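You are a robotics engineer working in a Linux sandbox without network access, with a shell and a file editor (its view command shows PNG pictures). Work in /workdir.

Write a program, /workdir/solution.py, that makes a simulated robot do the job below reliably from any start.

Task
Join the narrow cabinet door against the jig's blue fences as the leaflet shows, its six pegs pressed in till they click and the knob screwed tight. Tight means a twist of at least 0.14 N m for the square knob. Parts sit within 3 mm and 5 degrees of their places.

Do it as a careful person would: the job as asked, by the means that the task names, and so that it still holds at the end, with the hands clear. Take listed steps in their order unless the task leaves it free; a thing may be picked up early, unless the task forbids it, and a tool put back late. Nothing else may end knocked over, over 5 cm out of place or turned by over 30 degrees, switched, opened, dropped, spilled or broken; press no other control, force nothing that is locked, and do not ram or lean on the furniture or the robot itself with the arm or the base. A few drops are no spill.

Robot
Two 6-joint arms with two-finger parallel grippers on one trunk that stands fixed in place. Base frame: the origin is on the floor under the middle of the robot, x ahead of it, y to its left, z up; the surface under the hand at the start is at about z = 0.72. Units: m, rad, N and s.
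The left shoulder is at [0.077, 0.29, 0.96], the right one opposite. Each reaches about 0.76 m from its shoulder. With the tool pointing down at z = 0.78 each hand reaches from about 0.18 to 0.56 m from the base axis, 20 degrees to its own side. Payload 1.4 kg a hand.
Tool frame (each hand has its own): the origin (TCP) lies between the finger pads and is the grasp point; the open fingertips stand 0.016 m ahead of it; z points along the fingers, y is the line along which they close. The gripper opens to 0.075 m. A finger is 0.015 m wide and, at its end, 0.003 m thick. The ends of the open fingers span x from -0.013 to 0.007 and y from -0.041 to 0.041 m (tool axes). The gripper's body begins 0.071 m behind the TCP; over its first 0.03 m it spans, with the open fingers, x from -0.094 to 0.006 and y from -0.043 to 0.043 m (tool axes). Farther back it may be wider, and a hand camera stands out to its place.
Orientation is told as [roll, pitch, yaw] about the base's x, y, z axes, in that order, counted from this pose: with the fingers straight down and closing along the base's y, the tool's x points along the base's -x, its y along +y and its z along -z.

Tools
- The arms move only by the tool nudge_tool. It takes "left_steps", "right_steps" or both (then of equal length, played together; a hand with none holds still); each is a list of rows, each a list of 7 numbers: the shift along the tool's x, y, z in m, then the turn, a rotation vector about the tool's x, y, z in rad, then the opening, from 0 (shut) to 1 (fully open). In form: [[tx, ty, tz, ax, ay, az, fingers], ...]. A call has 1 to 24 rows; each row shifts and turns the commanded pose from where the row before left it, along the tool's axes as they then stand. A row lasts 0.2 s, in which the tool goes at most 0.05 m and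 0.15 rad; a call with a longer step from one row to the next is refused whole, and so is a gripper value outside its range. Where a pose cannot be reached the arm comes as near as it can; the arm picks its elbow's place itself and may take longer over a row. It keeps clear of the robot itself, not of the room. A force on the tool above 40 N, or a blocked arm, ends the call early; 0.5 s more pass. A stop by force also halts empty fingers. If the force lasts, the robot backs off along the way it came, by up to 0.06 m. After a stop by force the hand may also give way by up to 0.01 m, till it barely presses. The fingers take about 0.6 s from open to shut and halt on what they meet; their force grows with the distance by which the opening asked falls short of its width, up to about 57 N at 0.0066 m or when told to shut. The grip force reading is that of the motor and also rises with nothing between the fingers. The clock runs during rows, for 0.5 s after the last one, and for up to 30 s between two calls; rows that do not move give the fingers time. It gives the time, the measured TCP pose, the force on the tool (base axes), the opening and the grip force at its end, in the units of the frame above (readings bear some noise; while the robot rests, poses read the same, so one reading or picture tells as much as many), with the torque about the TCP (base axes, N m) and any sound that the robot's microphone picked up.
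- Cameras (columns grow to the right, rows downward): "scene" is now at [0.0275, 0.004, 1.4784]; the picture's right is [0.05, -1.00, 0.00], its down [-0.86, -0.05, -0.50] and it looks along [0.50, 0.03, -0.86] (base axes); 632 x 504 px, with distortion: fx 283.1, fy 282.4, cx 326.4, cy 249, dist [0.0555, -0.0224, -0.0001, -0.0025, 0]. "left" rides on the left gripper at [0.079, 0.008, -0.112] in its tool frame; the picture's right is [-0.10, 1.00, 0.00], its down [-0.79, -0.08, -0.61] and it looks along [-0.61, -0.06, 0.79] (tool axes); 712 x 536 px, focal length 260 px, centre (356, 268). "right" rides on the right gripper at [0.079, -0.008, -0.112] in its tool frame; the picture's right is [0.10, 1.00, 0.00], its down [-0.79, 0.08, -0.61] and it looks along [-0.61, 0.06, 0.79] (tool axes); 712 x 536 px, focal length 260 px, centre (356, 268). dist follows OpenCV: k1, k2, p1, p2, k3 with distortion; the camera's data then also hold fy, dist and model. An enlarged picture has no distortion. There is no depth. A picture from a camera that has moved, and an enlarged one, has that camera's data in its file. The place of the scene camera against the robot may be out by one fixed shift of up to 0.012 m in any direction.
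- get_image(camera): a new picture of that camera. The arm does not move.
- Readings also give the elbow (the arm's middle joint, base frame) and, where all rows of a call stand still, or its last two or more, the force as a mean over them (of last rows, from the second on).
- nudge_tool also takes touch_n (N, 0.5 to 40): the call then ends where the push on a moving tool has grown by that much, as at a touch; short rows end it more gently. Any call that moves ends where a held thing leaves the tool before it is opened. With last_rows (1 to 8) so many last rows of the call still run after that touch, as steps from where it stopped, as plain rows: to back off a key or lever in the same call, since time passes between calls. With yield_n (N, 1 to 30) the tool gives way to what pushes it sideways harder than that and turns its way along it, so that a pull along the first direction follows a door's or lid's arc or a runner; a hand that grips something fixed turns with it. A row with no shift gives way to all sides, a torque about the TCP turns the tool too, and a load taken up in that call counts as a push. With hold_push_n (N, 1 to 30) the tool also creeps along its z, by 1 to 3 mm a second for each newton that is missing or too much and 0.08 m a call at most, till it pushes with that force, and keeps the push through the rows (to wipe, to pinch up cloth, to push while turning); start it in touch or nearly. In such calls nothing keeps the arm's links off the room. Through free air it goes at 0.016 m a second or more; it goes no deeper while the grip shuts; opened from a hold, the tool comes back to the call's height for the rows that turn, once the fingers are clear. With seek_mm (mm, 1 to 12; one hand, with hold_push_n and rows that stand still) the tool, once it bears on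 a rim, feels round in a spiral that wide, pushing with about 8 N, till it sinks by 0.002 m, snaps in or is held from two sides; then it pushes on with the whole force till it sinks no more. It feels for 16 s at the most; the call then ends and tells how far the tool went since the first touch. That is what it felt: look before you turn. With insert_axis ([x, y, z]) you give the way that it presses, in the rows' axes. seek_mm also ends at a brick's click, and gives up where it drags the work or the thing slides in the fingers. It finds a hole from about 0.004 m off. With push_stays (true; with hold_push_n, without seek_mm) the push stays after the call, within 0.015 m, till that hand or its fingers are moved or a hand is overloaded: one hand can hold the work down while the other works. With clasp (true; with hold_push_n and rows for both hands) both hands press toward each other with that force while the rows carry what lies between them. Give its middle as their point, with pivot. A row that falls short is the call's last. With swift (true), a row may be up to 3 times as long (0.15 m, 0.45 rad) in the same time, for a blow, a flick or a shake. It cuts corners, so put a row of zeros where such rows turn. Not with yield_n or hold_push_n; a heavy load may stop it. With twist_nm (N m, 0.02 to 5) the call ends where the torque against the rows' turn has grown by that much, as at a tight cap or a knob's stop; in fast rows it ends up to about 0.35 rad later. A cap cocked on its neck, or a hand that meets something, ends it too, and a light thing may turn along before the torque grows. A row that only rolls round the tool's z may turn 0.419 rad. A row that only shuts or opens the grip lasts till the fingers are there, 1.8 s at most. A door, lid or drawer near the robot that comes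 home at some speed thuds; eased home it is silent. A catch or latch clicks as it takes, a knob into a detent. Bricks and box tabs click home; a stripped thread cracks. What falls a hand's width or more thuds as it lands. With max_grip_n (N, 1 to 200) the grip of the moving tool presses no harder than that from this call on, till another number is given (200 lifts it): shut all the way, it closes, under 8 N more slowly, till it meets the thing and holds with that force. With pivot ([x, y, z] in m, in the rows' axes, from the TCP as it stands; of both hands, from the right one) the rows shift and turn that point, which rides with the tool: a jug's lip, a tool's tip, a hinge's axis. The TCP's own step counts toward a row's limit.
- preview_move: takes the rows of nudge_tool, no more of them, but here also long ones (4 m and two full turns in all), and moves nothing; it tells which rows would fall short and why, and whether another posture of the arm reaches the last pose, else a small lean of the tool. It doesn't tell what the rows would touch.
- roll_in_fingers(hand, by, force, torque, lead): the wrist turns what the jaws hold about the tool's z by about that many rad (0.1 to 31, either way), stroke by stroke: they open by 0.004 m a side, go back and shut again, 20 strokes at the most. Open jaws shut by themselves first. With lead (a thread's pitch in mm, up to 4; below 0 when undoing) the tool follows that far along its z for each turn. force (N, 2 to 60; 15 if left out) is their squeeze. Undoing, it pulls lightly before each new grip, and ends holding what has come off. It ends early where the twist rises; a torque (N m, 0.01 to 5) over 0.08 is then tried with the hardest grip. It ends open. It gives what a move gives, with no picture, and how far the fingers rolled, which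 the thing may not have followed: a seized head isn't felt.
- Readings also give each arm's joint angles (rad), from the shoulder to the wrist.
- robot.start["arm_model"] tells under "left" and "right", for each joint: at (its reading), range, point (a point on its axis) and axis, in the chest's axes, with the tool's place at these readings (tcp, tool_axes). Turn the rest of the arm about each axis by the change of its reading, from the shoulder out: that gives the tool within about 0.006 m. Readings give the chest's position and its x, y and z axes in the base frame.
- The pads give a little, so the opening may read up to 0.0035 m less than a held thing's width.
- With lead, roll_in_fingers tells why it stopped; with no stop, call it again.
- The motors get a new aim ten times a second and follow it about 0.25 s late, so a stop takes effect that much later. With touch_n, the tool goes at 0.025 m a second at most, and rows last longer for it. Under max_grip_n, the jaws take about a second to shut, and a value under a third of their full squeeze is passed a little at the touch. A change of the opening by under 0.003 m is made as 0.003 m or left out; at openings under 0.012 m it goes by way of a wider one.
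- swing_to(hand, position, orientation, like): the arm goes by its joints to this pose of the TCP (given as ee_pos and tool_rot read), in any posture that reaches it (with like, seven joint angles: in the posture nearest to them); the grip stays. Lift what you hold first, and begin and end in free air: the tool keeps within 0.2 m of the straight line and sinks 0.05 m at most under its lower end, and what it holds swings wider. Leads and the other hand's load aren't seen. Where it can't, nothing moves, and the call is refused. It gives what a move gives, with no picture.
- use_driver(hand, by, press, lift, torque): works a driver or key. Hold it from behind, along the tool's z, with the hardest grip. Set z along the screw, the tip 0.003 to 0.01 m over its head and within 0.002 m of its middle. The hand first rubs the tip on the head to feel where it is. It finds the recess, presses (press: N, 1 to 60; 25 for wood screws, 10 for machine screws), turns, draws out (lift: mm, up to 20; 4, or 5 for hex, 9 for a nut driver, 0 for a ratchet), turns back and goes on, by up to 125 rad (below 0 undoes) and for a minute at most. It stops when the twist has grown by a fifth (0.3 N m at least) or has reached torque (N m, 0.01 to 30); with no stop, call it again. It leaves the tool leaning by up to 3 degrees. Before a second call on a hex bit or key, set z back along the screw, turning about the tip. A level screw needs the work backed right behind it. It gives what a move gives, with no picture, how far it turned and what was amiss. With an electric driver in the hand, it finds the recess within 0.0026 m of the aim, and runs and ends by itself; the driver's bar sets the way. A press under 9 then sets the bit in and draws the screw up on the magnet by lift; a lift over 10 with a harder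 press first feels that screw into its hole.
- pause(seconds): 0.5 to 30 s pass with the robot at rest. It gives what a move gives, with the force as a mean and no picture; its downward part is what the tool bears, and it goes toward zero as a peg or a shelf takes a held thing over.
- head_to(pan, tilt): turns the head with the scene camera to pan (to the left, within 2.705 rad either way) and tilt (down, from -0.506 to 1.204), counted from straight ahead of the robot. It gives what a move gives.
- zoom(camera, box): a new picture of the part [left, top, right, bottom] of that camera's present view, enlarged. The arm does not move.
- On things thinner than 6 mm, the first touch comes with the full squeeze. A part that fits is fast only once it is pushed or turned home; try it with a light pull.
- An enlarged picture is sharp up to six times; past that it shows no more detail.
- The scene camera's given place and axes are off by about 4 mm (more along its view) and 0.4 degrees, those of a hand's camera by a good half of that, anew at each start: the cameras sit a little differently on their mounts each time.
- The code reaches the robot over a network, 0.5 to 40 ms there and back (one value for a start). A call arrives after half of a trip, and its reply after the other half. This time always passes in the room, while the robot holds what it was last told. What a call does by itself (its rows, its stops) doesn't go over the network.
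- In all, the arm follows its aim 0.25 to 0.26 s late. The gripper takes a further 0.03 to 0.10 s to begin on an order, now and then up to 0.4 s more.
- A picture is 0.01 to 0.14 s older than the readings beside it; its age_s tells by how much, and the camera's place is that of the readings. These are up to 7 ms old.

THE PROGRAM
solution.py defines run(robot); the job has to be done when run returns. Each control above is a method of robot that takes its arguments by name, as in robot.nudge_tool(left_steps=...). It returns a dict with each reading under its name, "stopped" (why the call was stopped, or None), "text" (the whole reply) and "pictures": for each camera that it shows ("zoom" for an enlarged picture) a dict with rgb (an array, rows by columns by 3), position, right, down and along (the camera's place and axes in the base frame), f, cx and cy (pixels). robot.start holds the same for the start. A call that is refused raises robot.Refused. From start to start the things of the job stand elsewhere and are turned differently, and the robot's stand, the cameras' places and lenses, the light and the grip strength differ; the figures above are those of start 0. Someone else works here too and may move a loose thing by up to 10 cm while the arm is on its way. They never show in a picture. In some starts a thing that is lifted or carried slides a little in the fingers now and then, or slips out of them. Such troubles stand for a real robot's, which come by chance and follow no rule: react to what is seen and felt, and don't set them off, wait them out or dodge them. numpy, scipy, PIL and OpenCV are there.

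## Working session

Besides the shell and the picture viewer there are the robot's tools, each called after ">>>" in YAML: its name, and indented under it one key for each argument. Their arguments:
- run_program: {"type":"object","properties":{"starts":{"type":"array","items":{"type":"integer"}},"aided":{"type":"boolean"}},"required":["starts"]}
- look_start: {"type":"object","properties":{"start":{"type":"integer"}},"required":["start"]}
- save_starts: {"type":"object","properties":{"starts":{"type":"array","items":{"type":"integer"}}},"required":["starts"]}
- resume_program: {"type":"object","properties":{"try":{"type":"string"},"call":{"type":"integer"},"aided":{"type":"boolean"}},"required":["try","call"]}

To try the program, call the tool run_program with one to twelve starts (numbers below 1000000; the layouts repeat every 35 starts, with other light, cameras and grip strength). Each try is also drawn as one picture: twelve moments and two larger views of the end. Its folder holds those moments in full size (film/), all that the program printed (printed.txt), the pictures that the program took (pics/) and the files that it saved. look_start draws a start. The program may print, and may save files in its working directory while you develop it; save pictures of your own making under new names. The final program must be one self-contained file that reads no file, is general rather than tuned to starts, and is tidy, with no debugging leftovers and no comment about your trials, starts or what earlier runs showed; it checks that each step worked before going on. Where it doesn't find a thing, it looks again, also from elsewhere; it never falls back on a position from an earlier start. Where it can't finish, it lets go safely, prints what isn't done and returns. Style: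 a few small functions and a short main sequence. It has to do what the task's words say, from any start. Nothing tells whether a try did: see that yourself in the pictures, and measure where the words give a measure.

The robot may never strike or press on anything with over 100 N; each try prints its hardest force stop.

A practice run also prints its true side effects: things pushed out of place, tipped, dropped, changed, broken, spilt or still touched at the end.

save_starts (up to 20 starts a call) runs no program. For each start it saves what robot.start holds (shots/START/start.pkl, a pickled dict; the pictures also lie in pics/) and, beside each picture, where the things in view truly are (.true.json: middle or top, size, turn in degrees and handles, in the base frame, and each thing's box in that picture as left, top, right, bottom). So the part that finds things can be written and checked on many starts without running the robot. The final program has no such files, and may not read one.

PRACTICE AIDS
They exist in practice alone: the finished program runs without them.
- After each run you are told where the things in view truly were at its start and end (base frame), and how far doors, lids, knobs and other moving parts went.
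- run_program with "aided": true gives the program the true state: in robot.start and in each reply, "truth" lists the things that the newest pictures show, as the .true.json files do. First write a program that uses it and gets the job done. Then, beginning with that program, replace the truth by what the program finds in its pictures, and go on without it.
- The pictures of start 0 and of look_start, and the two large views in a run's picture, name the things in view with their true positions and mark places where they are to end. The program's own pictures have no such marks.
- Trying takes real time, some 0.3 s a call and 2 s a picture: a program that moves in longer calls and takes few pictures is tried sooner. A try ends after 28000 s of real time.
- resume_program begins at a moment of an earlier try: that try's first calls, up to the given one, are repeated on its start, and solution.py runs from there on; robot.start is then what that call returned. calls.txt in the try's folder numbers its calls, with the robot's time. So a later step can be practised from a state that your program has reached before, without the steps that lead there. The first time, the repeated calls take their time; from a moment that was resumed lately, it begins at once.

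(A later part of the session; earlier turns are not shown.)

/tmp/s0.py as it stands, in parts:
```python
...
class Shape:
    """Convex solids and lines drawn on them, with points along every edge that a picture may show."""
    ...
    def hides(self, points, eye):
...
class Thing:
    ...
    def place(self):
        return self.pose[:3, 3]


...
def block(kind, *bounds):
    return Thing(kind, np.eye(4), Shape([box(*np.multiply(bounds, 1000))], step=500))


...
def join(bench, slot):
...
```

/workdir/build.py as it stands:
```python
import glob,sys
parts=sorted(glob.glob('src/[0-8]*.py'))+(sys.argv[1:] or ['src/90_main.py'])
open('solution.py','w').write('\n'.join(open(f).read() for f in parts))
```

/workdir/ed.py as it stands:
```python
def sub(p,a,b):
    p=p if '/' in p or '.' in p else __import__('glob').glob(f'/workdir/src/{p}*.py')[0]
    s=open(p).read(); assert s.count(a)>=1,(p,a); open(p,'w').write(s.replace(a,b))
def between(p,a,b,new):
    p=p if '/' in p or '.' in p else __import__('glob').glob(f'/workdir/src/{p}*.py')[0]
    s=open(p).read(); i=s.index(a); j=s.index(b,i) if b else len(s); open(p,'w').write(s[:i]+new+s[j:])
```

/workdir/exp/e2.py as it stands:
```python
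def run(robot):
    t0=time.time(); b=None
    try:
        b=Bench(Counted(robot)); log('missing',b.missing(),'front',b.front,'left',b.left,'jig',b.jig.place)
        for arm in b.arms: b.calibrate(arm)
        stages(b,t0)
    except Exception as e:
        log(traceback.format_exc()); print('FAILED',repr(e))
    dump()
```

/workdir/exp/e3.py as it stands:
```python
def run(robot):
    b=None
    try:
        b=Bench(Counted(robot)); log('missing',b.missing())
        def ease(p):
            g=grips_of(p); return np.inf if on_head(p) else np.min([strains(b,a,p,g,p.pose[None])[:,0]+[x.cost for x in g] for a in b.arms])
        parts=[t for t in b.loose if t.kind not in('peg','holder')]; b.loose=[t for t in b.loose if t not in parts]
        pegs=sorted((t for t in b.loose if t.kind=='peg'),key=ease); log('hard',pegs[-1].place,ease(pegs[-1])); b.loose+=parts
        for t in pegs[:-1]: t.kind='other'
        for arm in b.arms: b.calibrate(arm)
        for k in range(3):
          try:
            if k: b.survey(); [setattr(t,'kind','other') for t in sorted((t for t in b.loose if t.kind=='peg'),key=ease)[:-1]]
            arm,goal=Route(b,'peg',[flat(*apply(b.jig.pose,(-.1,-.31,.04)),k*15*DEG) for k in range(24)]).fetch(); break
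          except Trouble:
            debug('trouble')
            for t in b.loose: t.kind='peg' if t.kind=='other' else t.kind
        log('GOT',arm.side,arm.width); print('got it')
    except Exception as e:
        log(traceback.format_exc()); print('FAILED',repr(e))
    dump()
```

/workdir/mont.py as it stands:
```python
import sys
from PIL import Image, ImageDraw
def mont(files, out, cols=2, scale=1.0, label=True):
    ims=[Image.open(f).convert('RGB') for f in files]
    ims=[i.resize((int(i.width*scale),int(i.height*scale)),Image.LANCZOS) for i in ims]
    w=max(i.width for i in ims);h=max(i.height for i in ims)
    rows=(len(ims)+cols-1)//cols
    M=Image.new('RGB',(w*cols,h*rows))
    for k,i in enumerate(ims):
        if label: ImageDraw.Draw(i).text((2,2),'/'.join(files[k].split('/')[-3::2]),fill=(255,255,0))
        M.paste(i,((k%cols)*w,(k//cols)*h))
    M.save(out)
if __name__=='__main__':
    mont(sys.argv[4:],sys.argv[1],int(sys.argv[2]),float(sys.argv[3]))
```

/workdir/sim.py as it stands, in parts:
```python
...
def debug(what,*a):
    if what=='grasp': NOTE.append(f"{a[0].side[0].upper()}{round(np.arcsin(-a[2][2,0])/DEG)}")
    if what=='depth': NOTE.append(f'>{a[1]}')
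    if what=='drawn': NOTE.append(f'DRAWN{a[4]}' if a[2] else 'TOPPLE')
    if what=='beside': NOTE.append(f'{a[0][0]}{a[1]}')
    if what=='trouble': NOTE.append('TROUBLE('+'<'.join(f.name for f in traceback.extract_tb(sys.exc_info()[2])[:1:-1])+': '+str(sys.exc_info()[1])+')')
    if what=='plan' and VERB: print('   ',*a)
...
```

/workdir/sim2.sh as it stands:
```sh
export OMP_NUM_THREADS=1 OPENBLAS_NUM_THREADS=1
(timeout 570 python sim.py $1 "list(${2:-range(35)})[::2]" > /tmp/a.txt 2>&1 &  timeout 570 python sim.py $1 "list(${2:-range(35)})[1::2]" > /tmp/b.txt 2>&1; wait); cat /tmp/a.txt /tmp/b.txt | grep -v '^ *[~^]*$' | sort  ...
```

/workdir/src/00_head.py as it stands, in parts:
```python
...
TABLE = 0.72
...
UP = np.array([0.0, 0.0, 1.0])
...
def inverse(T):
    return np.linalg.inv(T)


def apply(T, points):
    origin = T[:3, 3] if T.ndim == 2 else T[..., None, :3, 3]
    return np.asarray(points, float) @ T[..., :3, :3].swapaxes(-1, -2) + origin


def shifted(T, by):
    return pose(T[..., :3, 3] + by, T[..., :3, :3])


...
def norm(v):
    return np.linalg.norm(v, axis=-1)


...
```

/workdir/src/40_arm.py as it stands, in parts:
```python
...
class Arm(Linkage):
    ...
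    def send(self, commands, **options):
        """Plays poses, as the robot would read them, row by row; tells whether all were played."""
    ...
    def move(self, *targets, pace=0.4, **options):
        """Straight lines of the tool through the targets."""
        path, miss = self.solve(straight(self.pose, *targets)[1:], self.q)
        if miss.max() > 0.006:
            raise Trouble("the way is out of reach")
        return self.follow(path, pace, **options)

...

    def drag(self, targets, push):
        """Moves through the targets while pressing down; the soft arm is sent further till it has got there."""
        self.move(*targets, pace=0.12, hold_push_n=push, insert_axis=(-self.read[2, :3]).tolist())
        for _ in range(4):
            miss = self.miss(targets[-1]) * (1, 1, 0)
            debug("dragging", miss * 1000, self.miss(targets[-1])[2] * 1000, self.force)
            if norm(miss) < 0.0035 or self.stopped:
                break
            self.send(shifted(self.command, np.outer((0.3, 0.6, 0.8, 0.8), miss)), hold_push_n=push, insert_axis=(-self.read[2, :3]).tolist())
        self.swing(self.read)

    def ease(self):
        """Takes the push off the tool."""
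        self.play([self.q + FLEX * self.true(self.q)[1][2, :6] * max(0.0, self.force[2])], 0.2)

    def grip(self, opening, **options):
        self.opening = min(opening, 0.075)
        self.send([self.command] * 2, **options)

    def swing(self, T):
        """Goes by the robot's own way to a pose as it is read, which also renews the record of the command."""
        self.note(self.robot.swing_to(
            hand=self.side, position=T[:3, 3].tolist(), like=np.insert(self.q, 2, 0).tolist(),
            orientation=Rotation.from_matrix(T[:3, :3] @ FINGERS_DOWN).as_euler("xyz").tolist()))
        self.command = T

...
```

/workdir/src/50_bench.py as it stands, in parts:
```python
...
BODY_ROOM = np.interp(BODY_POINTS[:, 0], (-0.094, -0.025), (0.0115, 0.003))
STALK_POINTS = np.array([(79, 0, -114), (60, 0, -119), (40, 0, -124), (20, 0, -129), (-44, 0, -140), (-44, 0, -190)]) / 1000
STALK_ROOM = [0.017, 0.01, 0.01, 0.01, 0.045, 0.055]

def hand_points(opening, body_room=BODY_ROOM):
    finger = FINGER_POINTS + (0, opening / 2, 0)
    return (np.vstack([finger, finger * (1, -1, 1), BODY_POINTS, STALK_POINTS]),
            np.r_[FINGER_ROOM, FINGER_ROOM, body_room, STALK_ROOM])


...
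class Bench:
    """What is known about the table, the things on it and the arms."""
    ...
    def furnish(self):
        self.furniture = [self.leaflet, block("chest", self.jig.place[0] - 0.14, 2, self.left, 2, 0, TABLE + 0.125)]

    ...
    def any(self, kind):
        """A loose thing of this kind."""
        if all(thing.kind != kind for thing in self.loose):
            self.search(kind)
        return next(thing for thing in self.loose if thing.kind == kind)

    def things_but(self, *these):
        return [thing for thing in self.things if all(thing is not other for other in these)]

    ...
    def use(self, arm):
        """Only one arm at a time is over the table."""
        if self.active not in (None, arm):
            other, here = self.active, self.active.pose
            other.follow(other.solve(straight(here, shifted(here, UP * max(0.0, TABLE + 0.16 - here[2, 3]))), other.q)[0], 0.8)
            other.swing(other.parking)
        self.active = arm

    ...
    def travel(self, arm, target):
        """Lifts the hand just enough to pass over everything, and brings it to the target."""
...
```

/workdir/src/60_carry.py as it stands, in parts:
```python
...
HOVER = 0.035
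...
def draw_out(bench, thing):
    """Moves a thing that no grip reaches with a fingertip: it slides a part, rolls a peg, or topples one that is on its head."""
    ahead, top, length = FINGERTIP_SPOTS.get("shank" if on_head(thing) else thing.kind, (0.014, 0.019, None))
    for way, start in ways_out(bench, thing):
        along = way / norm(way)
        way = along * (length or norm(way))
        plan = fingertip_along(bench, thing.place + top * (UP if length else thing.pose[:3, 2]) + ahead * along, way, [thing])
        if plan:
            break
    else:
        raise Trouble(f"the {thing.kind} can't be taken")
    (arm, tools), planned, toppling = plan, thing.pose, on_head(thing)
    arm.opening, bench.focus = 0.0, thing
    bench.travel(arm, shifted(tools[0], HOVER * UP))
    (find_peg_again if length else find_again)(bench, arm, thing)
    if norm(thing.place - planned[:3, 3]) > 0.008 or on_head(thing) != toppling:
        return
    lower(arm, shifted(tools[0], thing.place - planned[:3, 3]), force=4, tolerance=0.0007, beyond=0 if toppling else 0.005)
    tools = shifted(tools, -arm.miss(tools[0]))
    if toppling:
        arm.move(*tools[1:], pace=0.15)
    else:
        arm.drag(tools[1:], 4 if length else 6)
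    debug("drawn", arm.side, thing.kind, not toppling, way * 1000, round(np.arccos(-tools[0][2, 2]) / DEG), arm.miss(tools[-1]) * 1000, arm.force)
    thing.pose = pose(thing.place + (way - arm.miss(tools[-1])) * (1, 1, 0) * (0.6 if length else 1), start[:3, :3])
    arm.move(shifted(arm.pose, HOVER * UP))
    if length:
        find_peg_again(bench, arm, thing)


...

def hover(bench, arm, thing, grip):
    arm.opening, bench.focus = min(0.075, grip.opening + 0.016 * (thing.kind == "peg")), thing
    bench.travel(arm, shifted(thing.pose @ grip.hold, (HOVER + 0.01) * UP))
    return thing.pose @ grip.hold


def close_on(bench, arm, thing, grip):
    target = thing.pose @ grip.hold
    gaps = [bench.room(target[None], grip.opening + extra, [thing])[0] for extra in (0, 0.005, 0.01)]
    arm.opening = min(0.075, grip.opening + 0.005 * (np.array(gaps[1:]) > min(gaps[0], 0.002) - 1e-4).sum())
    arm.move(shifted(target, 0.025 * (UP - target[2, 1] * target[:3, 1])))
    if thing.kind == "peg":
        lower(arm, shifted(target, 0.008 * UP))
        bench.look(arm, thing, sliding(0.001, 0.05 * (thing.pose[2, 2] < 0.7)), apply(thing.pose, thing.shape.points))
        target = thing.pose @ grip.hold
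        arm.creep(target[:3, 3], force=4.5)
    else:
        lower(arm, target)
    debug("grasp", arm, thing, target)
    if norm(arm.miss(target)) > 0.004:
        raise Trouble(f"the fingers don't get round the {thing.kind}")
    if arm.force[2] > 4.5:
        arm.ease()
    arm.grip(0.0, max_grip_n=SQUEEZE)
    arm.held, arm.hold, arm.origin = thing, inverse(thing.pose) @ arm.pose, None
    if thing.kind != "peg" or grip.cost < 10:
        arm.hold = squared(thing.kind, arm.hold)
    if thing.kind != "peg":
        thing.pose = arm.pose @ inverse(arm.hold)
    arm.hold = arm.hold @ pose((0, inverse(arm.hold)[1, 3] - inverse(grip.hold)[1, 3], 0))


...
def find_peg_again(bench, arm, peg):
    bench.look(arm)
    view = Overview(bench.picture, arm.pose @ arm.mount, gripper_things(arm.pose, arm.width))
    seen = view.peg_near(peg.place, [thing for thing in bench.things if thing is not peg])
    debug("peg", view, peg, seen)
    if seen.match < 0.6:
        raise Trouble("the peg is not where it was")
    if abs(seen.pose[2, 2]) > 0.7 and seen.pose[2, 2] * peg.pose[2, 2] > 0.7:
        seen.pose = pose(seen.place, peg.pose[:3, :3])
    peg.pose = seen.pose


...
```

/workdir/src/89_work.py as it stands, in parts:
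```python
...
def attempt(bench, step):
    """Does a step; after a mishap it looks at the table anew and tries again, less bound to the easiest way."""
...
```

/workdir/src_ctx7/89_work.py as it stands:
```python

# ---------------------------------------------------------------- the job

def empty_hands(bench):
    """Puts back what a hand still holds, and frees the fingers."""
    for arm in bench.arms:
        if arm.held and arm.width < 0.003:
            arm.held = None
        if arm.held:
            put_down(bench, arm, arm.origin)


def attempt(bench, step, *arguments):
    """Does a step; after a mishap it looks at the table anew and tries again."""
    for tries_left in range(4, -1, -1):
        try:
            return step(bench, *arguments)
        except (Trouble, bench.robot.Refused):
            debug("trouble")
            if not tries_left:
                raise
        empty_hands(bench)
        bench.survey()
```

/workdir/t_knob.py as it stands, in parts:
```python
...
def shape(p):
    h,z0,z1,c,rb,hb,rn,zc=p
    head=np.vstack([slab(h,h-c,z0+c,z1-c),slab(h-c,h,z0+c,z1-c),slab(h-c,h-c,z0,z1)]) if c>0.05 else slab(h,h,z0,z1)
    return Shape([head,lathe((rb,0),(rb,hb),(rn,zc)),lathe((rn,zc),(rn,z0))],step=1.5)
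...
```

```bash
cd /workdir; for s in 6 15 10 18 34; do echo "== $s"; grep -v "press\|look\|found\|missing\|hold" runs/045_start$s/log.txt | sed -E 's/ +/ /g' | cut -c1-130 | head -32; done
```

```text
== 6
[10] hard [ 0.49 -0.13 0.73] inf
[33] o11 peg 0.85 [ 0.4 -0.5 0. -0. 0. -1.3]
[42] dragging [-6.41 -3.53 0. ] 0.078 [2.6 0.4 6.3]
[43] dragging [-4.47 -1.38 0. ] 0.204 [3. 0.1 4.4]
[44] dragging [5.22 3.22 0. ] 2.036 [-0.2 0.8 -0.2]
[45] dragging [1.36 2.66 0. ] 6.723 [-1.6 -0.2 0.4]
[46] drawn right peg True [ -7. -12.12 0. ] 0 [0.79 2.35 6.46] [0.2 0.3 0.4]
[48] o13 peg 0.84 [ 8.2 7.3 0. -0. 0. -2.4]
[50] o15 peg 0.84 [0.1 0.3 0. 0. 0. 0.3]
[60] dragging [-6.37 -3.43 0. ] 0.629 [2.6 1.3 4.3]
[61] dragging [-3.11 -1.35 0. ] 0.274 [2.8 1.4 5.6]
[62] drawn right peg True [ -7. -12.12 0. ] 0 [-4.15 -2.43 -0.35] [1.1 0. 2.4]
[64] o17 peg 0.91 [1.2 1.4 0. 0. 0. 0. ]
[64] plan peg right 32.154 15.765
[67] o19 peg 0.87 [ 0.3 -0.6 0. -0. 0. -0.2]
[88] grasp right peg [ 0.5 -0.14 0.73] tilt 30 miss [-1. 1.3 3.1 -0. 0.9 -1.3] [-2.4 -1.5 5.6]
[102] put right peg [ 0.44 -0.15 0.73] miss [-1.6 0.4 0.3 -0.1 0.9 -0.2] [-3.2 -1.6 7. ]
[104] plan peg right 3.428 3.134
[106] o25 peg 0.54 [-2.2 1.1 0. 0. 0. -1.6]
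[106] TROUBLE find_peg_again < pick < fetch < run Trouble('the peg is not where it was')
[114] plan peg right 35.406 19.000
[116] o28 peg 0.82 [ 0. -0.2 0. 0. 0. -3.2]
[152] grasp right peg [ 0.56 -0.14 0.73] tilt 20 miss [-0.6 0.1 -0.2 -0.4 1. 1.2] [1.1 0. 0. ]
[165] put right peg [ 0.4 -0.2 0.73] miss [-0.8 0.2 -1.2 -0.4 1.1 0.1] [-2. 0.3 4.6]
[167] plan peg right 3.451 3.156
[169] o34 peg 0.74 [-1.3 0.4 0. 0. 0. 13.8]
[187] grasp right peg [ 0.4 -0.2 0.73] tilt 50 miss [-0.3 -0.1 0. -0.6 1.5 1.8] [ 0.5 -0.2 1.2]
[190] GOT right 0.013
== 15
[10] hard [ 0.62 -0.08 0.73] inf
[33] o11 peg 0.87 [ 0. 0.8 -0. 0. 0. 10.7]
[45] dragging [-2.3 -1.78 0. ] 11.671 [-1.9 0.9 6.8]
[46] drawn right peg True [-12.12 -7. 0. ] 38 [-2.56 -1.9 11.15] [-2.7 -1.5 4.4]
[48] o13 peg 0.86 [ 2.5 -16.9 0. 0. 0. 0.8]
[50] o15 peg 0.88 [-0.2 1. 0. -0. -0. 1.4]
[64] dragging [-4.66 -2.94 0. ] 0.477 [-2.3 0.5 1.4]
[65] dragging [ 3.14 -0.25 0. ] 10.628 [ 2.3 0.8 -0.1]
[66] drawn right peg True [-7. 12.12 0. ] 30 [ 3.17 -0.49 10.63] [ 0.8 -0.6 -0.3]
[68] o17 peg 0.83 [ 5.8 -8.9 0. 0. 0. 11.6]
[68] plan peg right 45.841 29.447
[70] o19 peg 0.34 [ 11.4 16.9 0. 0. 0. -44.9]
[70] TROUBLE find_peg_again < pick < fetch < run Trouble('the peg is not where it was')
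[78] plan peg right 47.546 31.151
[80] o22 peg 0.40 [ 7.1 16.3 -0. 0. 0. -31.9]
[80] TROUBLE find_peg_again < pick < fetch < run Trouble('the peg is not where it was')
[88] plan peg right 46.363 29.968
[90] o25 peg 0.40 [ 6. 16.3 -0. 0. -0. -15.7]
[90] TROUBLE find_peg_again < pick < fetch < run Trouble('the peg is not where it was')
[90] GOT right 0.041
== 10
[10] hard [ 0.71 -0.2 0.73] inf
[33] o11 peg 0.83 [ 0. -0. 0. 0. 0. 2.1]
[48] dragging [-3.9 -6.18 0. ] 3.342 [-0.8 2.1 5.2]
[49] dragging [-1.29 -1.29 0. ] 3.714 [5. 2.4 5.6]
[50] drawn right peg True [ -7. -12.12 0. ] 52 [-1.61 -1.61 2.23] [-2.4 -0.1 0.4]
[52] o13 peg 0.80 [ 2.2 -2.6 0. 0. 0. 15.5]
[52] plan peg right 41.880 25.133
[54] o15 peg 0.85 [ 1.6 -0.7 0. 0. -0. -3.3]
[75] grasp right peg [ 0.71 -0.21 0.73] tilt 54 miss [ 0.7 0.3 0. -0.2 0.1 -1.8] [ 2.8 -0.3 -0.4]
[88] put right peg [ 0.26 -0.05 0.73] miss [-1.6 0.6 0.3 -0.1 1. 0. ] [ 0.2 -3.4 5.6]
[90] plan peg right 3.474 3.296
[92] o21 peg 0.92 [ 0.4 0.4 0. 0. 0. -14.1]
[110] grasp right peg [ 0.26 -0.05 0.73] tilt 50 miss [-0. -0.4 0.3 -1.3 1. -3.1] [-0.5 -0.7 0.9]
[113] GOT right 0.012
== 18
[10] hard [ 0.74 -0.1 0.73] inf
[33] o11 peg 0.85 [ 0.8 -0. 0. 0. 0. -2. ]
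[65] dragging [-12.85 -0.25 0. ] 2.411 [0.8 0.1 2.3]
[66] dragging [-3.8 -1.63 0. ] 4.570 [3.4 0.6 4.2]
[67] dragging [-2.28 -1.42 0. ] 4.645 [4.7 0.2 2.9]
[68] drawn right peg True [-14. 0. 0.] 52 [-3.75 -1.85 2.41] [-2.8 -0.3 0.4]
[70] o13 peg 0.87 [-3.3 1.7 0. 0. 0. -1. ]
[72] o15 peg 0.87 [-2. -1.2 0. 0. 0. 0.7]
[83] dragging [-3.18 1.49 0. ] 7.324 [-0.9 -0.7 -0.1]
[84] dragging [-2.08 0.95 0. ] 9.479 [-1.7 -2.3 8. ]
[85] drawn right peg True [-14. 0. 0.] 52 [-2.72 1.12 8.48] [-3.6 -0.9 4.7]
[87] o17 peg 0.87 [ 9.6 11.5 0. 0. 0. 3.4]
[89] o19 peg 0.82 [ 0.6 0.9 0. 0. 0. -2.2]
[129] dragging [-7.68 -3.14 0. ] 2.189 [ 1.8 -0.7 2.7]
[130] dragging [-0.73 2.7 0. ] 11.276 [2.7 0.8 0.7]
[131] drawn right peg True [-12.12 -7. 0. ] 52 [-1.41 2.98 10.75] [-2. -1.2 2. ]
[133] o21 peg 0.96 [-11.1 11.8 -2. 60.3 -74.4 -59.5]
[135] o23 peg 0.91 [ 0.2 -1. 0. 0. 0. -1.1]
[153] drawn right peg False [-24.25 -14. 0. ] 52 [1.97 0.64 4.12] [ 3.7 0.8 -2.3]
[155] o25 peg 0.81 [11. -2.7 2. 0. -0. 30.8]
[157] o27 peg 0.92 [-0.2 -0.9 0. -0. 0. 11.8]
[170] dragging [-3.6 1.43 0. ] 9.925 [-2.9 -1.2 4.1]
[171] dragging [-3.51 1.35 0. ] 9.312 [2.8 0.2 6.5]
[172] dragging [-2.93 0.57 0. ] 7.346 [3.2 1.1 3.5]
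[173] drawn right peg True [-14. 0. 0.] 52 [-3.36 0.76 6.79] [-0.4 0. 1.1]
[175] o29 peg 0.90 [-19.7 9.8 0. 0. 0. 8.5]
[175] plan peg right 38.162 20.812
[177] o31 peg 0.93 [-0.2 -0.3 0. -0. 0. 2.9]
[195] grasp right peg [ 0.69 -0.09 0.73] tilt 45 miss [-0.6 -0.2 0.4 -0.1 0.1 0.3] [0.3 0.2 0.6]
[207] o35 peg 0.85 [ 0.7 -1. 0. -0. -0. -2.2]
[222] dragging [-6.1 -5.31 -0. ] -0.758 [0.5 0.9 3.7]
[223] dragging [-0.42 -1.13 0. ] 2.772 [0.4 1.8 1.6]
== 34
[10] hard [ 0.73 -0.19 0.73] inf
[33] o11 peg 0.86 [ 0.8 0.2 0. 0. 0. 12.5]
[48] dragging [-2.93 -5.04 0. ] 4.458 [1.9 1.5 4.7]
[49] dragging [-2.58 -3.17 0. ] 2.905 [3. 2.8 5. ]
[50] dragging [-1.67 -0.44 0. ] 2.157 [3.5 3.3 5.4]
[51] drawn right peg True [ -7. -12.12 0. ] 52 [-1.9 -0.62 1.14] [ 0. -0.7 1. ]
[53] o13 peg 0.88 [ 2.1 -11.6 0. 0. 0. 12.2]
[55] o15 peg 0.87 [-0.5 1. 0. 0. 0. 0.1]
[75] dragging [-1.64 -3.65 0. ] 5.514 [-1.3 -0.2 4.4]
[76] dragging [-1.49 -2.27 0. ] 4.346 [2.9 2. 6. ]
[77] drawn right peg True [ -0. -14. 0.] 52 [-1.85 -2.94 3.34] [-1.6 -0.5 2.7]
[79] o17 peg 0.86 [-1.6 -5.5 0. 0. -0. -0.2]
[79] plan peg right 128.985 4.430
[81] o19 peg 0.83 [0.4 0.4 0. 0. 0. 0.8]
[107] grasp right peg [ 0.73 -0.22 0.73] tilt 45 miss [ 0.3 0.1 -0.2 0. -0.2 -0.2] [ 0.7 0.3 -0.1]
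[114] > stopped in row 4 (right hand): the force on the tool changed by as much as was asked; the commanded pose now lies on the r
[115] TROUBLE lower < put_down < fetch < run Trouble('the hand met something on its way down')
[123] plan peg right 3.414 3.143
[124] > heard: thud, thud
[126] o26 peg 0.90 [ -0.8 -0. 0. 0. -0. -13.2]
[148] grasp right peg [ 0.64 -0.22 0.73] tilt 50 miss [-0.6 0.1 -0.6 -0.2 1.2 -1.1] [-3.6 -1. 1.7]
[151] GOT right 0.013
```

```bash
cd /workdir; ls runs/045_start34/ | tr '\n' ' '; sed -n '/^\[107\]/,/^\[123\]/p' runs/045_start34/log.txt | cut -c1-330; python mont.py /tmp/m.png 3 0.6 runs/045_start15/o017_peg.jpg runs/045_start15/o019_peg.jpg runs/045_start6/o025_peg.jpg runs/045_start34/o019_peg.jpg runs/045_start34/o023_look.jpg runs/045_start10/o013_peg.jpg
```

```text
calls.txt film film.png found001.pkl found024.pkl log.txt o001_found.jpg o002_look.jpg o003_look.jpg o004_look.jpg o005_look.jpg o006_look.jpg o007_look.jpg o008_look.jpg o009_look.jpg o010_look.jpg o011_peg.jpg o012_look.jpg o013_peg.jpg o014_look.jpg o015_peg.jpg o016_look.jpg o017_peg.jpg o018_look.jpg o019_peg.jpg o020_look.jpg o021_hold.jpg o022_hold.jpg o023_look.jpg o024_found.jpg o025_look.jpg o026_peg.jpg o027_look.jpg o028_hold.jpg pics printed.txt rec.pkl solution.py [107]   press [-0.3 -0.1  0.2] flex [0. 0. 0.] [ 0.7  0.3 -0.1] 
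[107] grasp right peg [ 0.73 -0.22  0.73] tilt 45 miss [ 0.3  0.1 -0.2  0.  -0.2 -0.2] [ 0.7  0.3 -0.1]
[110] o21 hold peg 0.71 w12.5 [-2.3 -0.1 -1.4  0.1 -0.2  0.1]
[112] o22 hold peg 0.74 w12.5 [-0.  -0.  -0.   0.1 -0.2  0.1]
[113] o23 look right 0.84 arm [-3.5 -0.7 -2.3  0.  -0.  -0. ]
[114]    > stopped in row 4 (right hand): the force on the tool changed by as much as was asked; the commanded pose now lies on the row's line, as far along as the tool got
[115] TROUBLE lower < put_down < fetch < run Trouble('the hand met something on its way down')
[123] o24 found, missing ['peg'] [('panel', 0.8, 0), ('rail', 0.83, 0), ('rail', 0.81, 0), ('panel', 0.76, 0), ('knob', 0.76, 0)]
```

View /tmp/m.png

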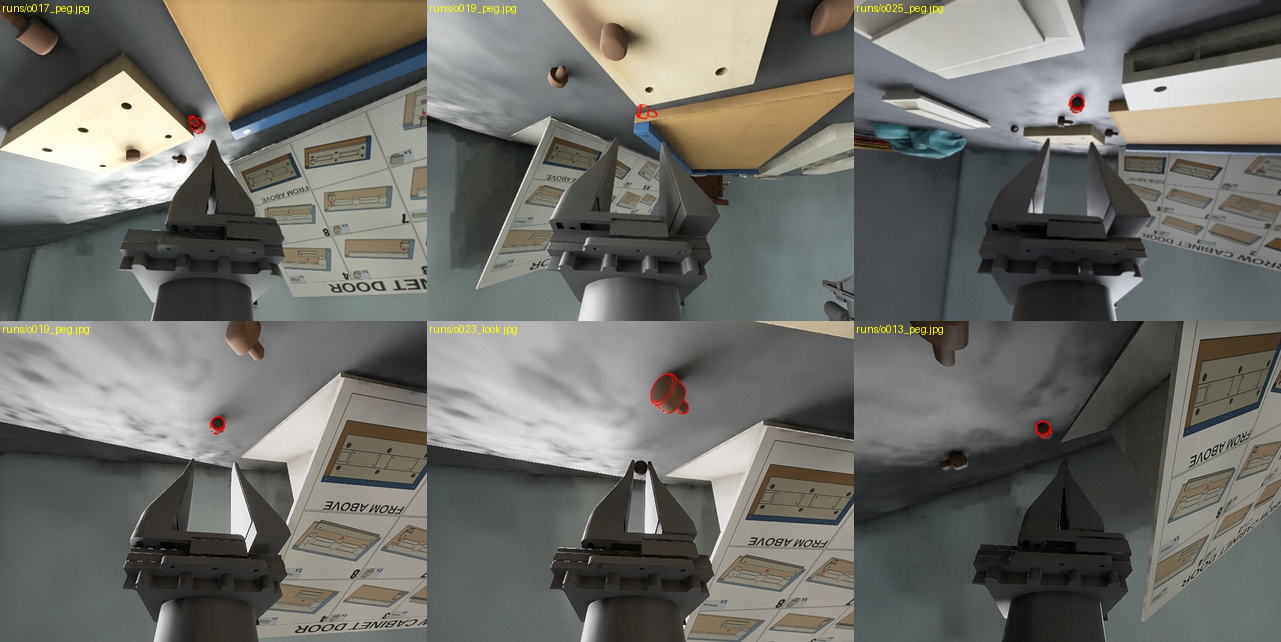

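```bash
cd /workdir; cat > /tmp/e.py <<'EOF'
exec(open('ed.py').read())
between('40','    def drag(self','    def ease(self','''    def drag(self, targets, push):
        """Moves through the targets while pressing down; the soft arm is sent further till it gets there or slips off."""
        way = self.miss(targets[-1]) * (1, 1, 0)
        self.move(*targets, pace=0.12, hold_push_n=push, insert_axis=(-self.read[2, :3]).tolist())
        for _ in range(4):
            miss = self.miss(targets[-1])
            debug("dragging", miss * 1000, self.force)
            if miss @ way < 0.004 * norm(way) or miss[2] > 0.0055 or self.stopped:
                break
            self.send(shifted(self.command, np.outer((0.3, 0.6, 0.6), miss * (1, 1, 0))), hold_push_n=push,
                      insert_axis=(-self.read[2, :3]).tolist())
        self.swing(self.read)

''')
between('50','STALK_POINTS = ','\n\ndef hand_points','''STALK_POINTS = np.array([(79, -9, -114), (79, 9, -114), (60, 0, -119), (40, 0, -124), (20, 0, -129), (-44, 0, -140),
                         (-44, 0, -190)]) / 1000
STALK_ROOM = [0.017, 0.017, 0.01, 0.01, 0.01, 0.045, 0.055]
''')
sub('50','''        self.furniture = [self.leaflet, block("chest", self.jig.place[0] - 0.14, 2, self.left, 2, 0, TABLE + 0.125)]''','''        self.furniture = [Thing("leaflet", self.leaflet.pose, LEAFLET_STAND),
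                          block("chest", self.jig.place[0] - 0.14, 2, self.left, 2, 0, TABLE + 0.125)]''')
sub('10','''PALM = ''','''LEAFLET_STAND = Shape([np.array([(x, y, z) for x, z in ((0, 0), (135, 265), (200, 0)) for y in (-211.0, 211.0)])], step=100)
PALM = ''')
between('60','def hover(bench','def close_on','''def hover(bench, arm, thing, grip):
    """Brings the open hand over the grip, high enough for its camera to see the thing."""
    arm.opening, bench.focus = min(0.075, grip.opening + 0.016 * (thing.kind == "peg")), thing
    bench.travel(arm, in_sight(bench, arm, thing, shifted(thing.pose @ grip.hold, (HOVER + 0.01) * UP)))
    return thing.pose @ grip.hold


def in_sight(bench, arm, thing, tool):
    """The tool's pose, raised if need be till nothing is between its camera and the thing."""
    for lift in np.arange(0, 0.1, 0.015):
        eye, middle = (tool @ arm.mount)[:3, 3] + lift * UP, apply(thing.pose, np.mean(thing.shape.bounds, 0))
        if not any(other.shape.hides(apply(inverse(other.pose), [middle]), apply(inverse(other.pose), eye))[0]
                   for other in bench.things_but(thing)):
            return shifted(tool, lift * UP)
    return tool


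''')
sub('60','''    bench.travel(arm, shifted(tools[0], HOVER * UP))
    (find''','''    bench.travel(arm, in_sight(bench, arm, thing, shifted(tools[0], HOVER * UP)))
    (find''')
sub('60','if seen.match < 0.6:','if seen.match < 0.5:')
sub('60','''apply(thing.pose, np.mean(thing.shape.bounds, 0))
''','''thing.place + (0.001 if thing.kind == "peg" else 0.015) * UP
''')
EOF
python /tmp/e.py; cat > src/90_main.py <<'EOF'


def calibrate(bench):
    for arm in bench.arms:
        bench.calibrate(arm)


def withdraw(bench):
    """Leaves both hands empty and away from the table."""
    for step in (empty_hands, lambda _: bench.use(None)):
        with contextlib.suppress(Trouble, bench.robot.Refused):
            step(bench)


def run(robot):
    try:
        bench = Bench(robot)
    except (Trouble, robot.Refused) as trouble:
        print(f"Nothing is done: {trouble}.")
        return
    try:
        attempt(bench, calibrate)
        while len(bench.joined) < len(STEPS):
            attempt(bench, go_on)
        attempt(bench, square_up)
    except Trouble as trouble:
        print(f"Stopped, because {trouble}. Not done:", ", ".join(STEPS[len(bench.joined):]) or "the last check against the fences")
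    withdraw(bench)
EOF
sed -i 's/^# -* the job$/&\n\nSTEPS = [slot.kind for slot in SLOTS] + ["peg"] * len(HOLES) + ["knob"]\n/' src/89_work.py; head -8 src/89_work.py; W=250 bash sim2.sh p | grep "TROUBLE\|FAIL"
```

```text
# ---------------------------------------------------------------- the job

STEPS = [slot.kind for slot in SLOTS] + ["peg"] * len(HOLES) + ["knob"]


def empty_hands(bench):
    """Puts back what a hand still holds, or else lets it down where it is."""
```

```bash
cd /workdir; cat /tmp/a.txt /tmp/b.txt | wc -l; W=250 bash sim2.sh k > /tmp/k.txt; wc -l /tmp/k.txt; grep "TROUBLE\|FAIL\|DRAWN" /tmp/k.txt
```

```text
35
35 /tmp/k.txt
```

```bash
cd /workdir; W=330 bash sim2.sh f > /tmp/f.txt; wc -l /tmp/f.txt; grep "TROUBLE\|FAIL" /tmp/f.txt; grep -c DRAWN /tmp/f.txt
```

```text
35 /tmp/f.txt
15
```

```bash
cd /workdir; python build.py exp/util.py exp/e2.py; cat sm.sh
```

```text
#!/bin/bash
# sm.sh NNN [starts] : events per start
r=$1; shift
for d in $(if [ $# -gt 0 ]; then for s in $@; do echo runs/${r}_start$s; done; else ls -dv runs/${r}_*; fi); do
 echo "== $(basename $d) $(grep -h missing $d/log.txt | head -1 | grep -o "missing \[[^]]*\]" | grep -v '\[\]')"
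 grep -v "^ " $d/log.txt | grep "DONE\|TROUBLE\|left the tool\|thud\|FINAL\|crack\|passed its limit" | sed -E "s/^\[([0-9]+)\] DONE ([0-9]+).*/<\2>/; s/.*left the tool.*/SLIP/; s/.*heard: thud.*/thud/; s/^\[([0-9]+)\] TROUBLE ([a-z_]+) < ([a-z_]+).* [A-Za-z]+\((.*)\)/\1:\2<\3 \4/; s/.*passed its limit at ([0-9]+) N.*/FORCE\1/" | tr '\n' ' ' | sed -E 's/(<[0-9]+> )+(<[0-9]+>)/\2/g' | cut -c1-${W:-700}; echo
done
```

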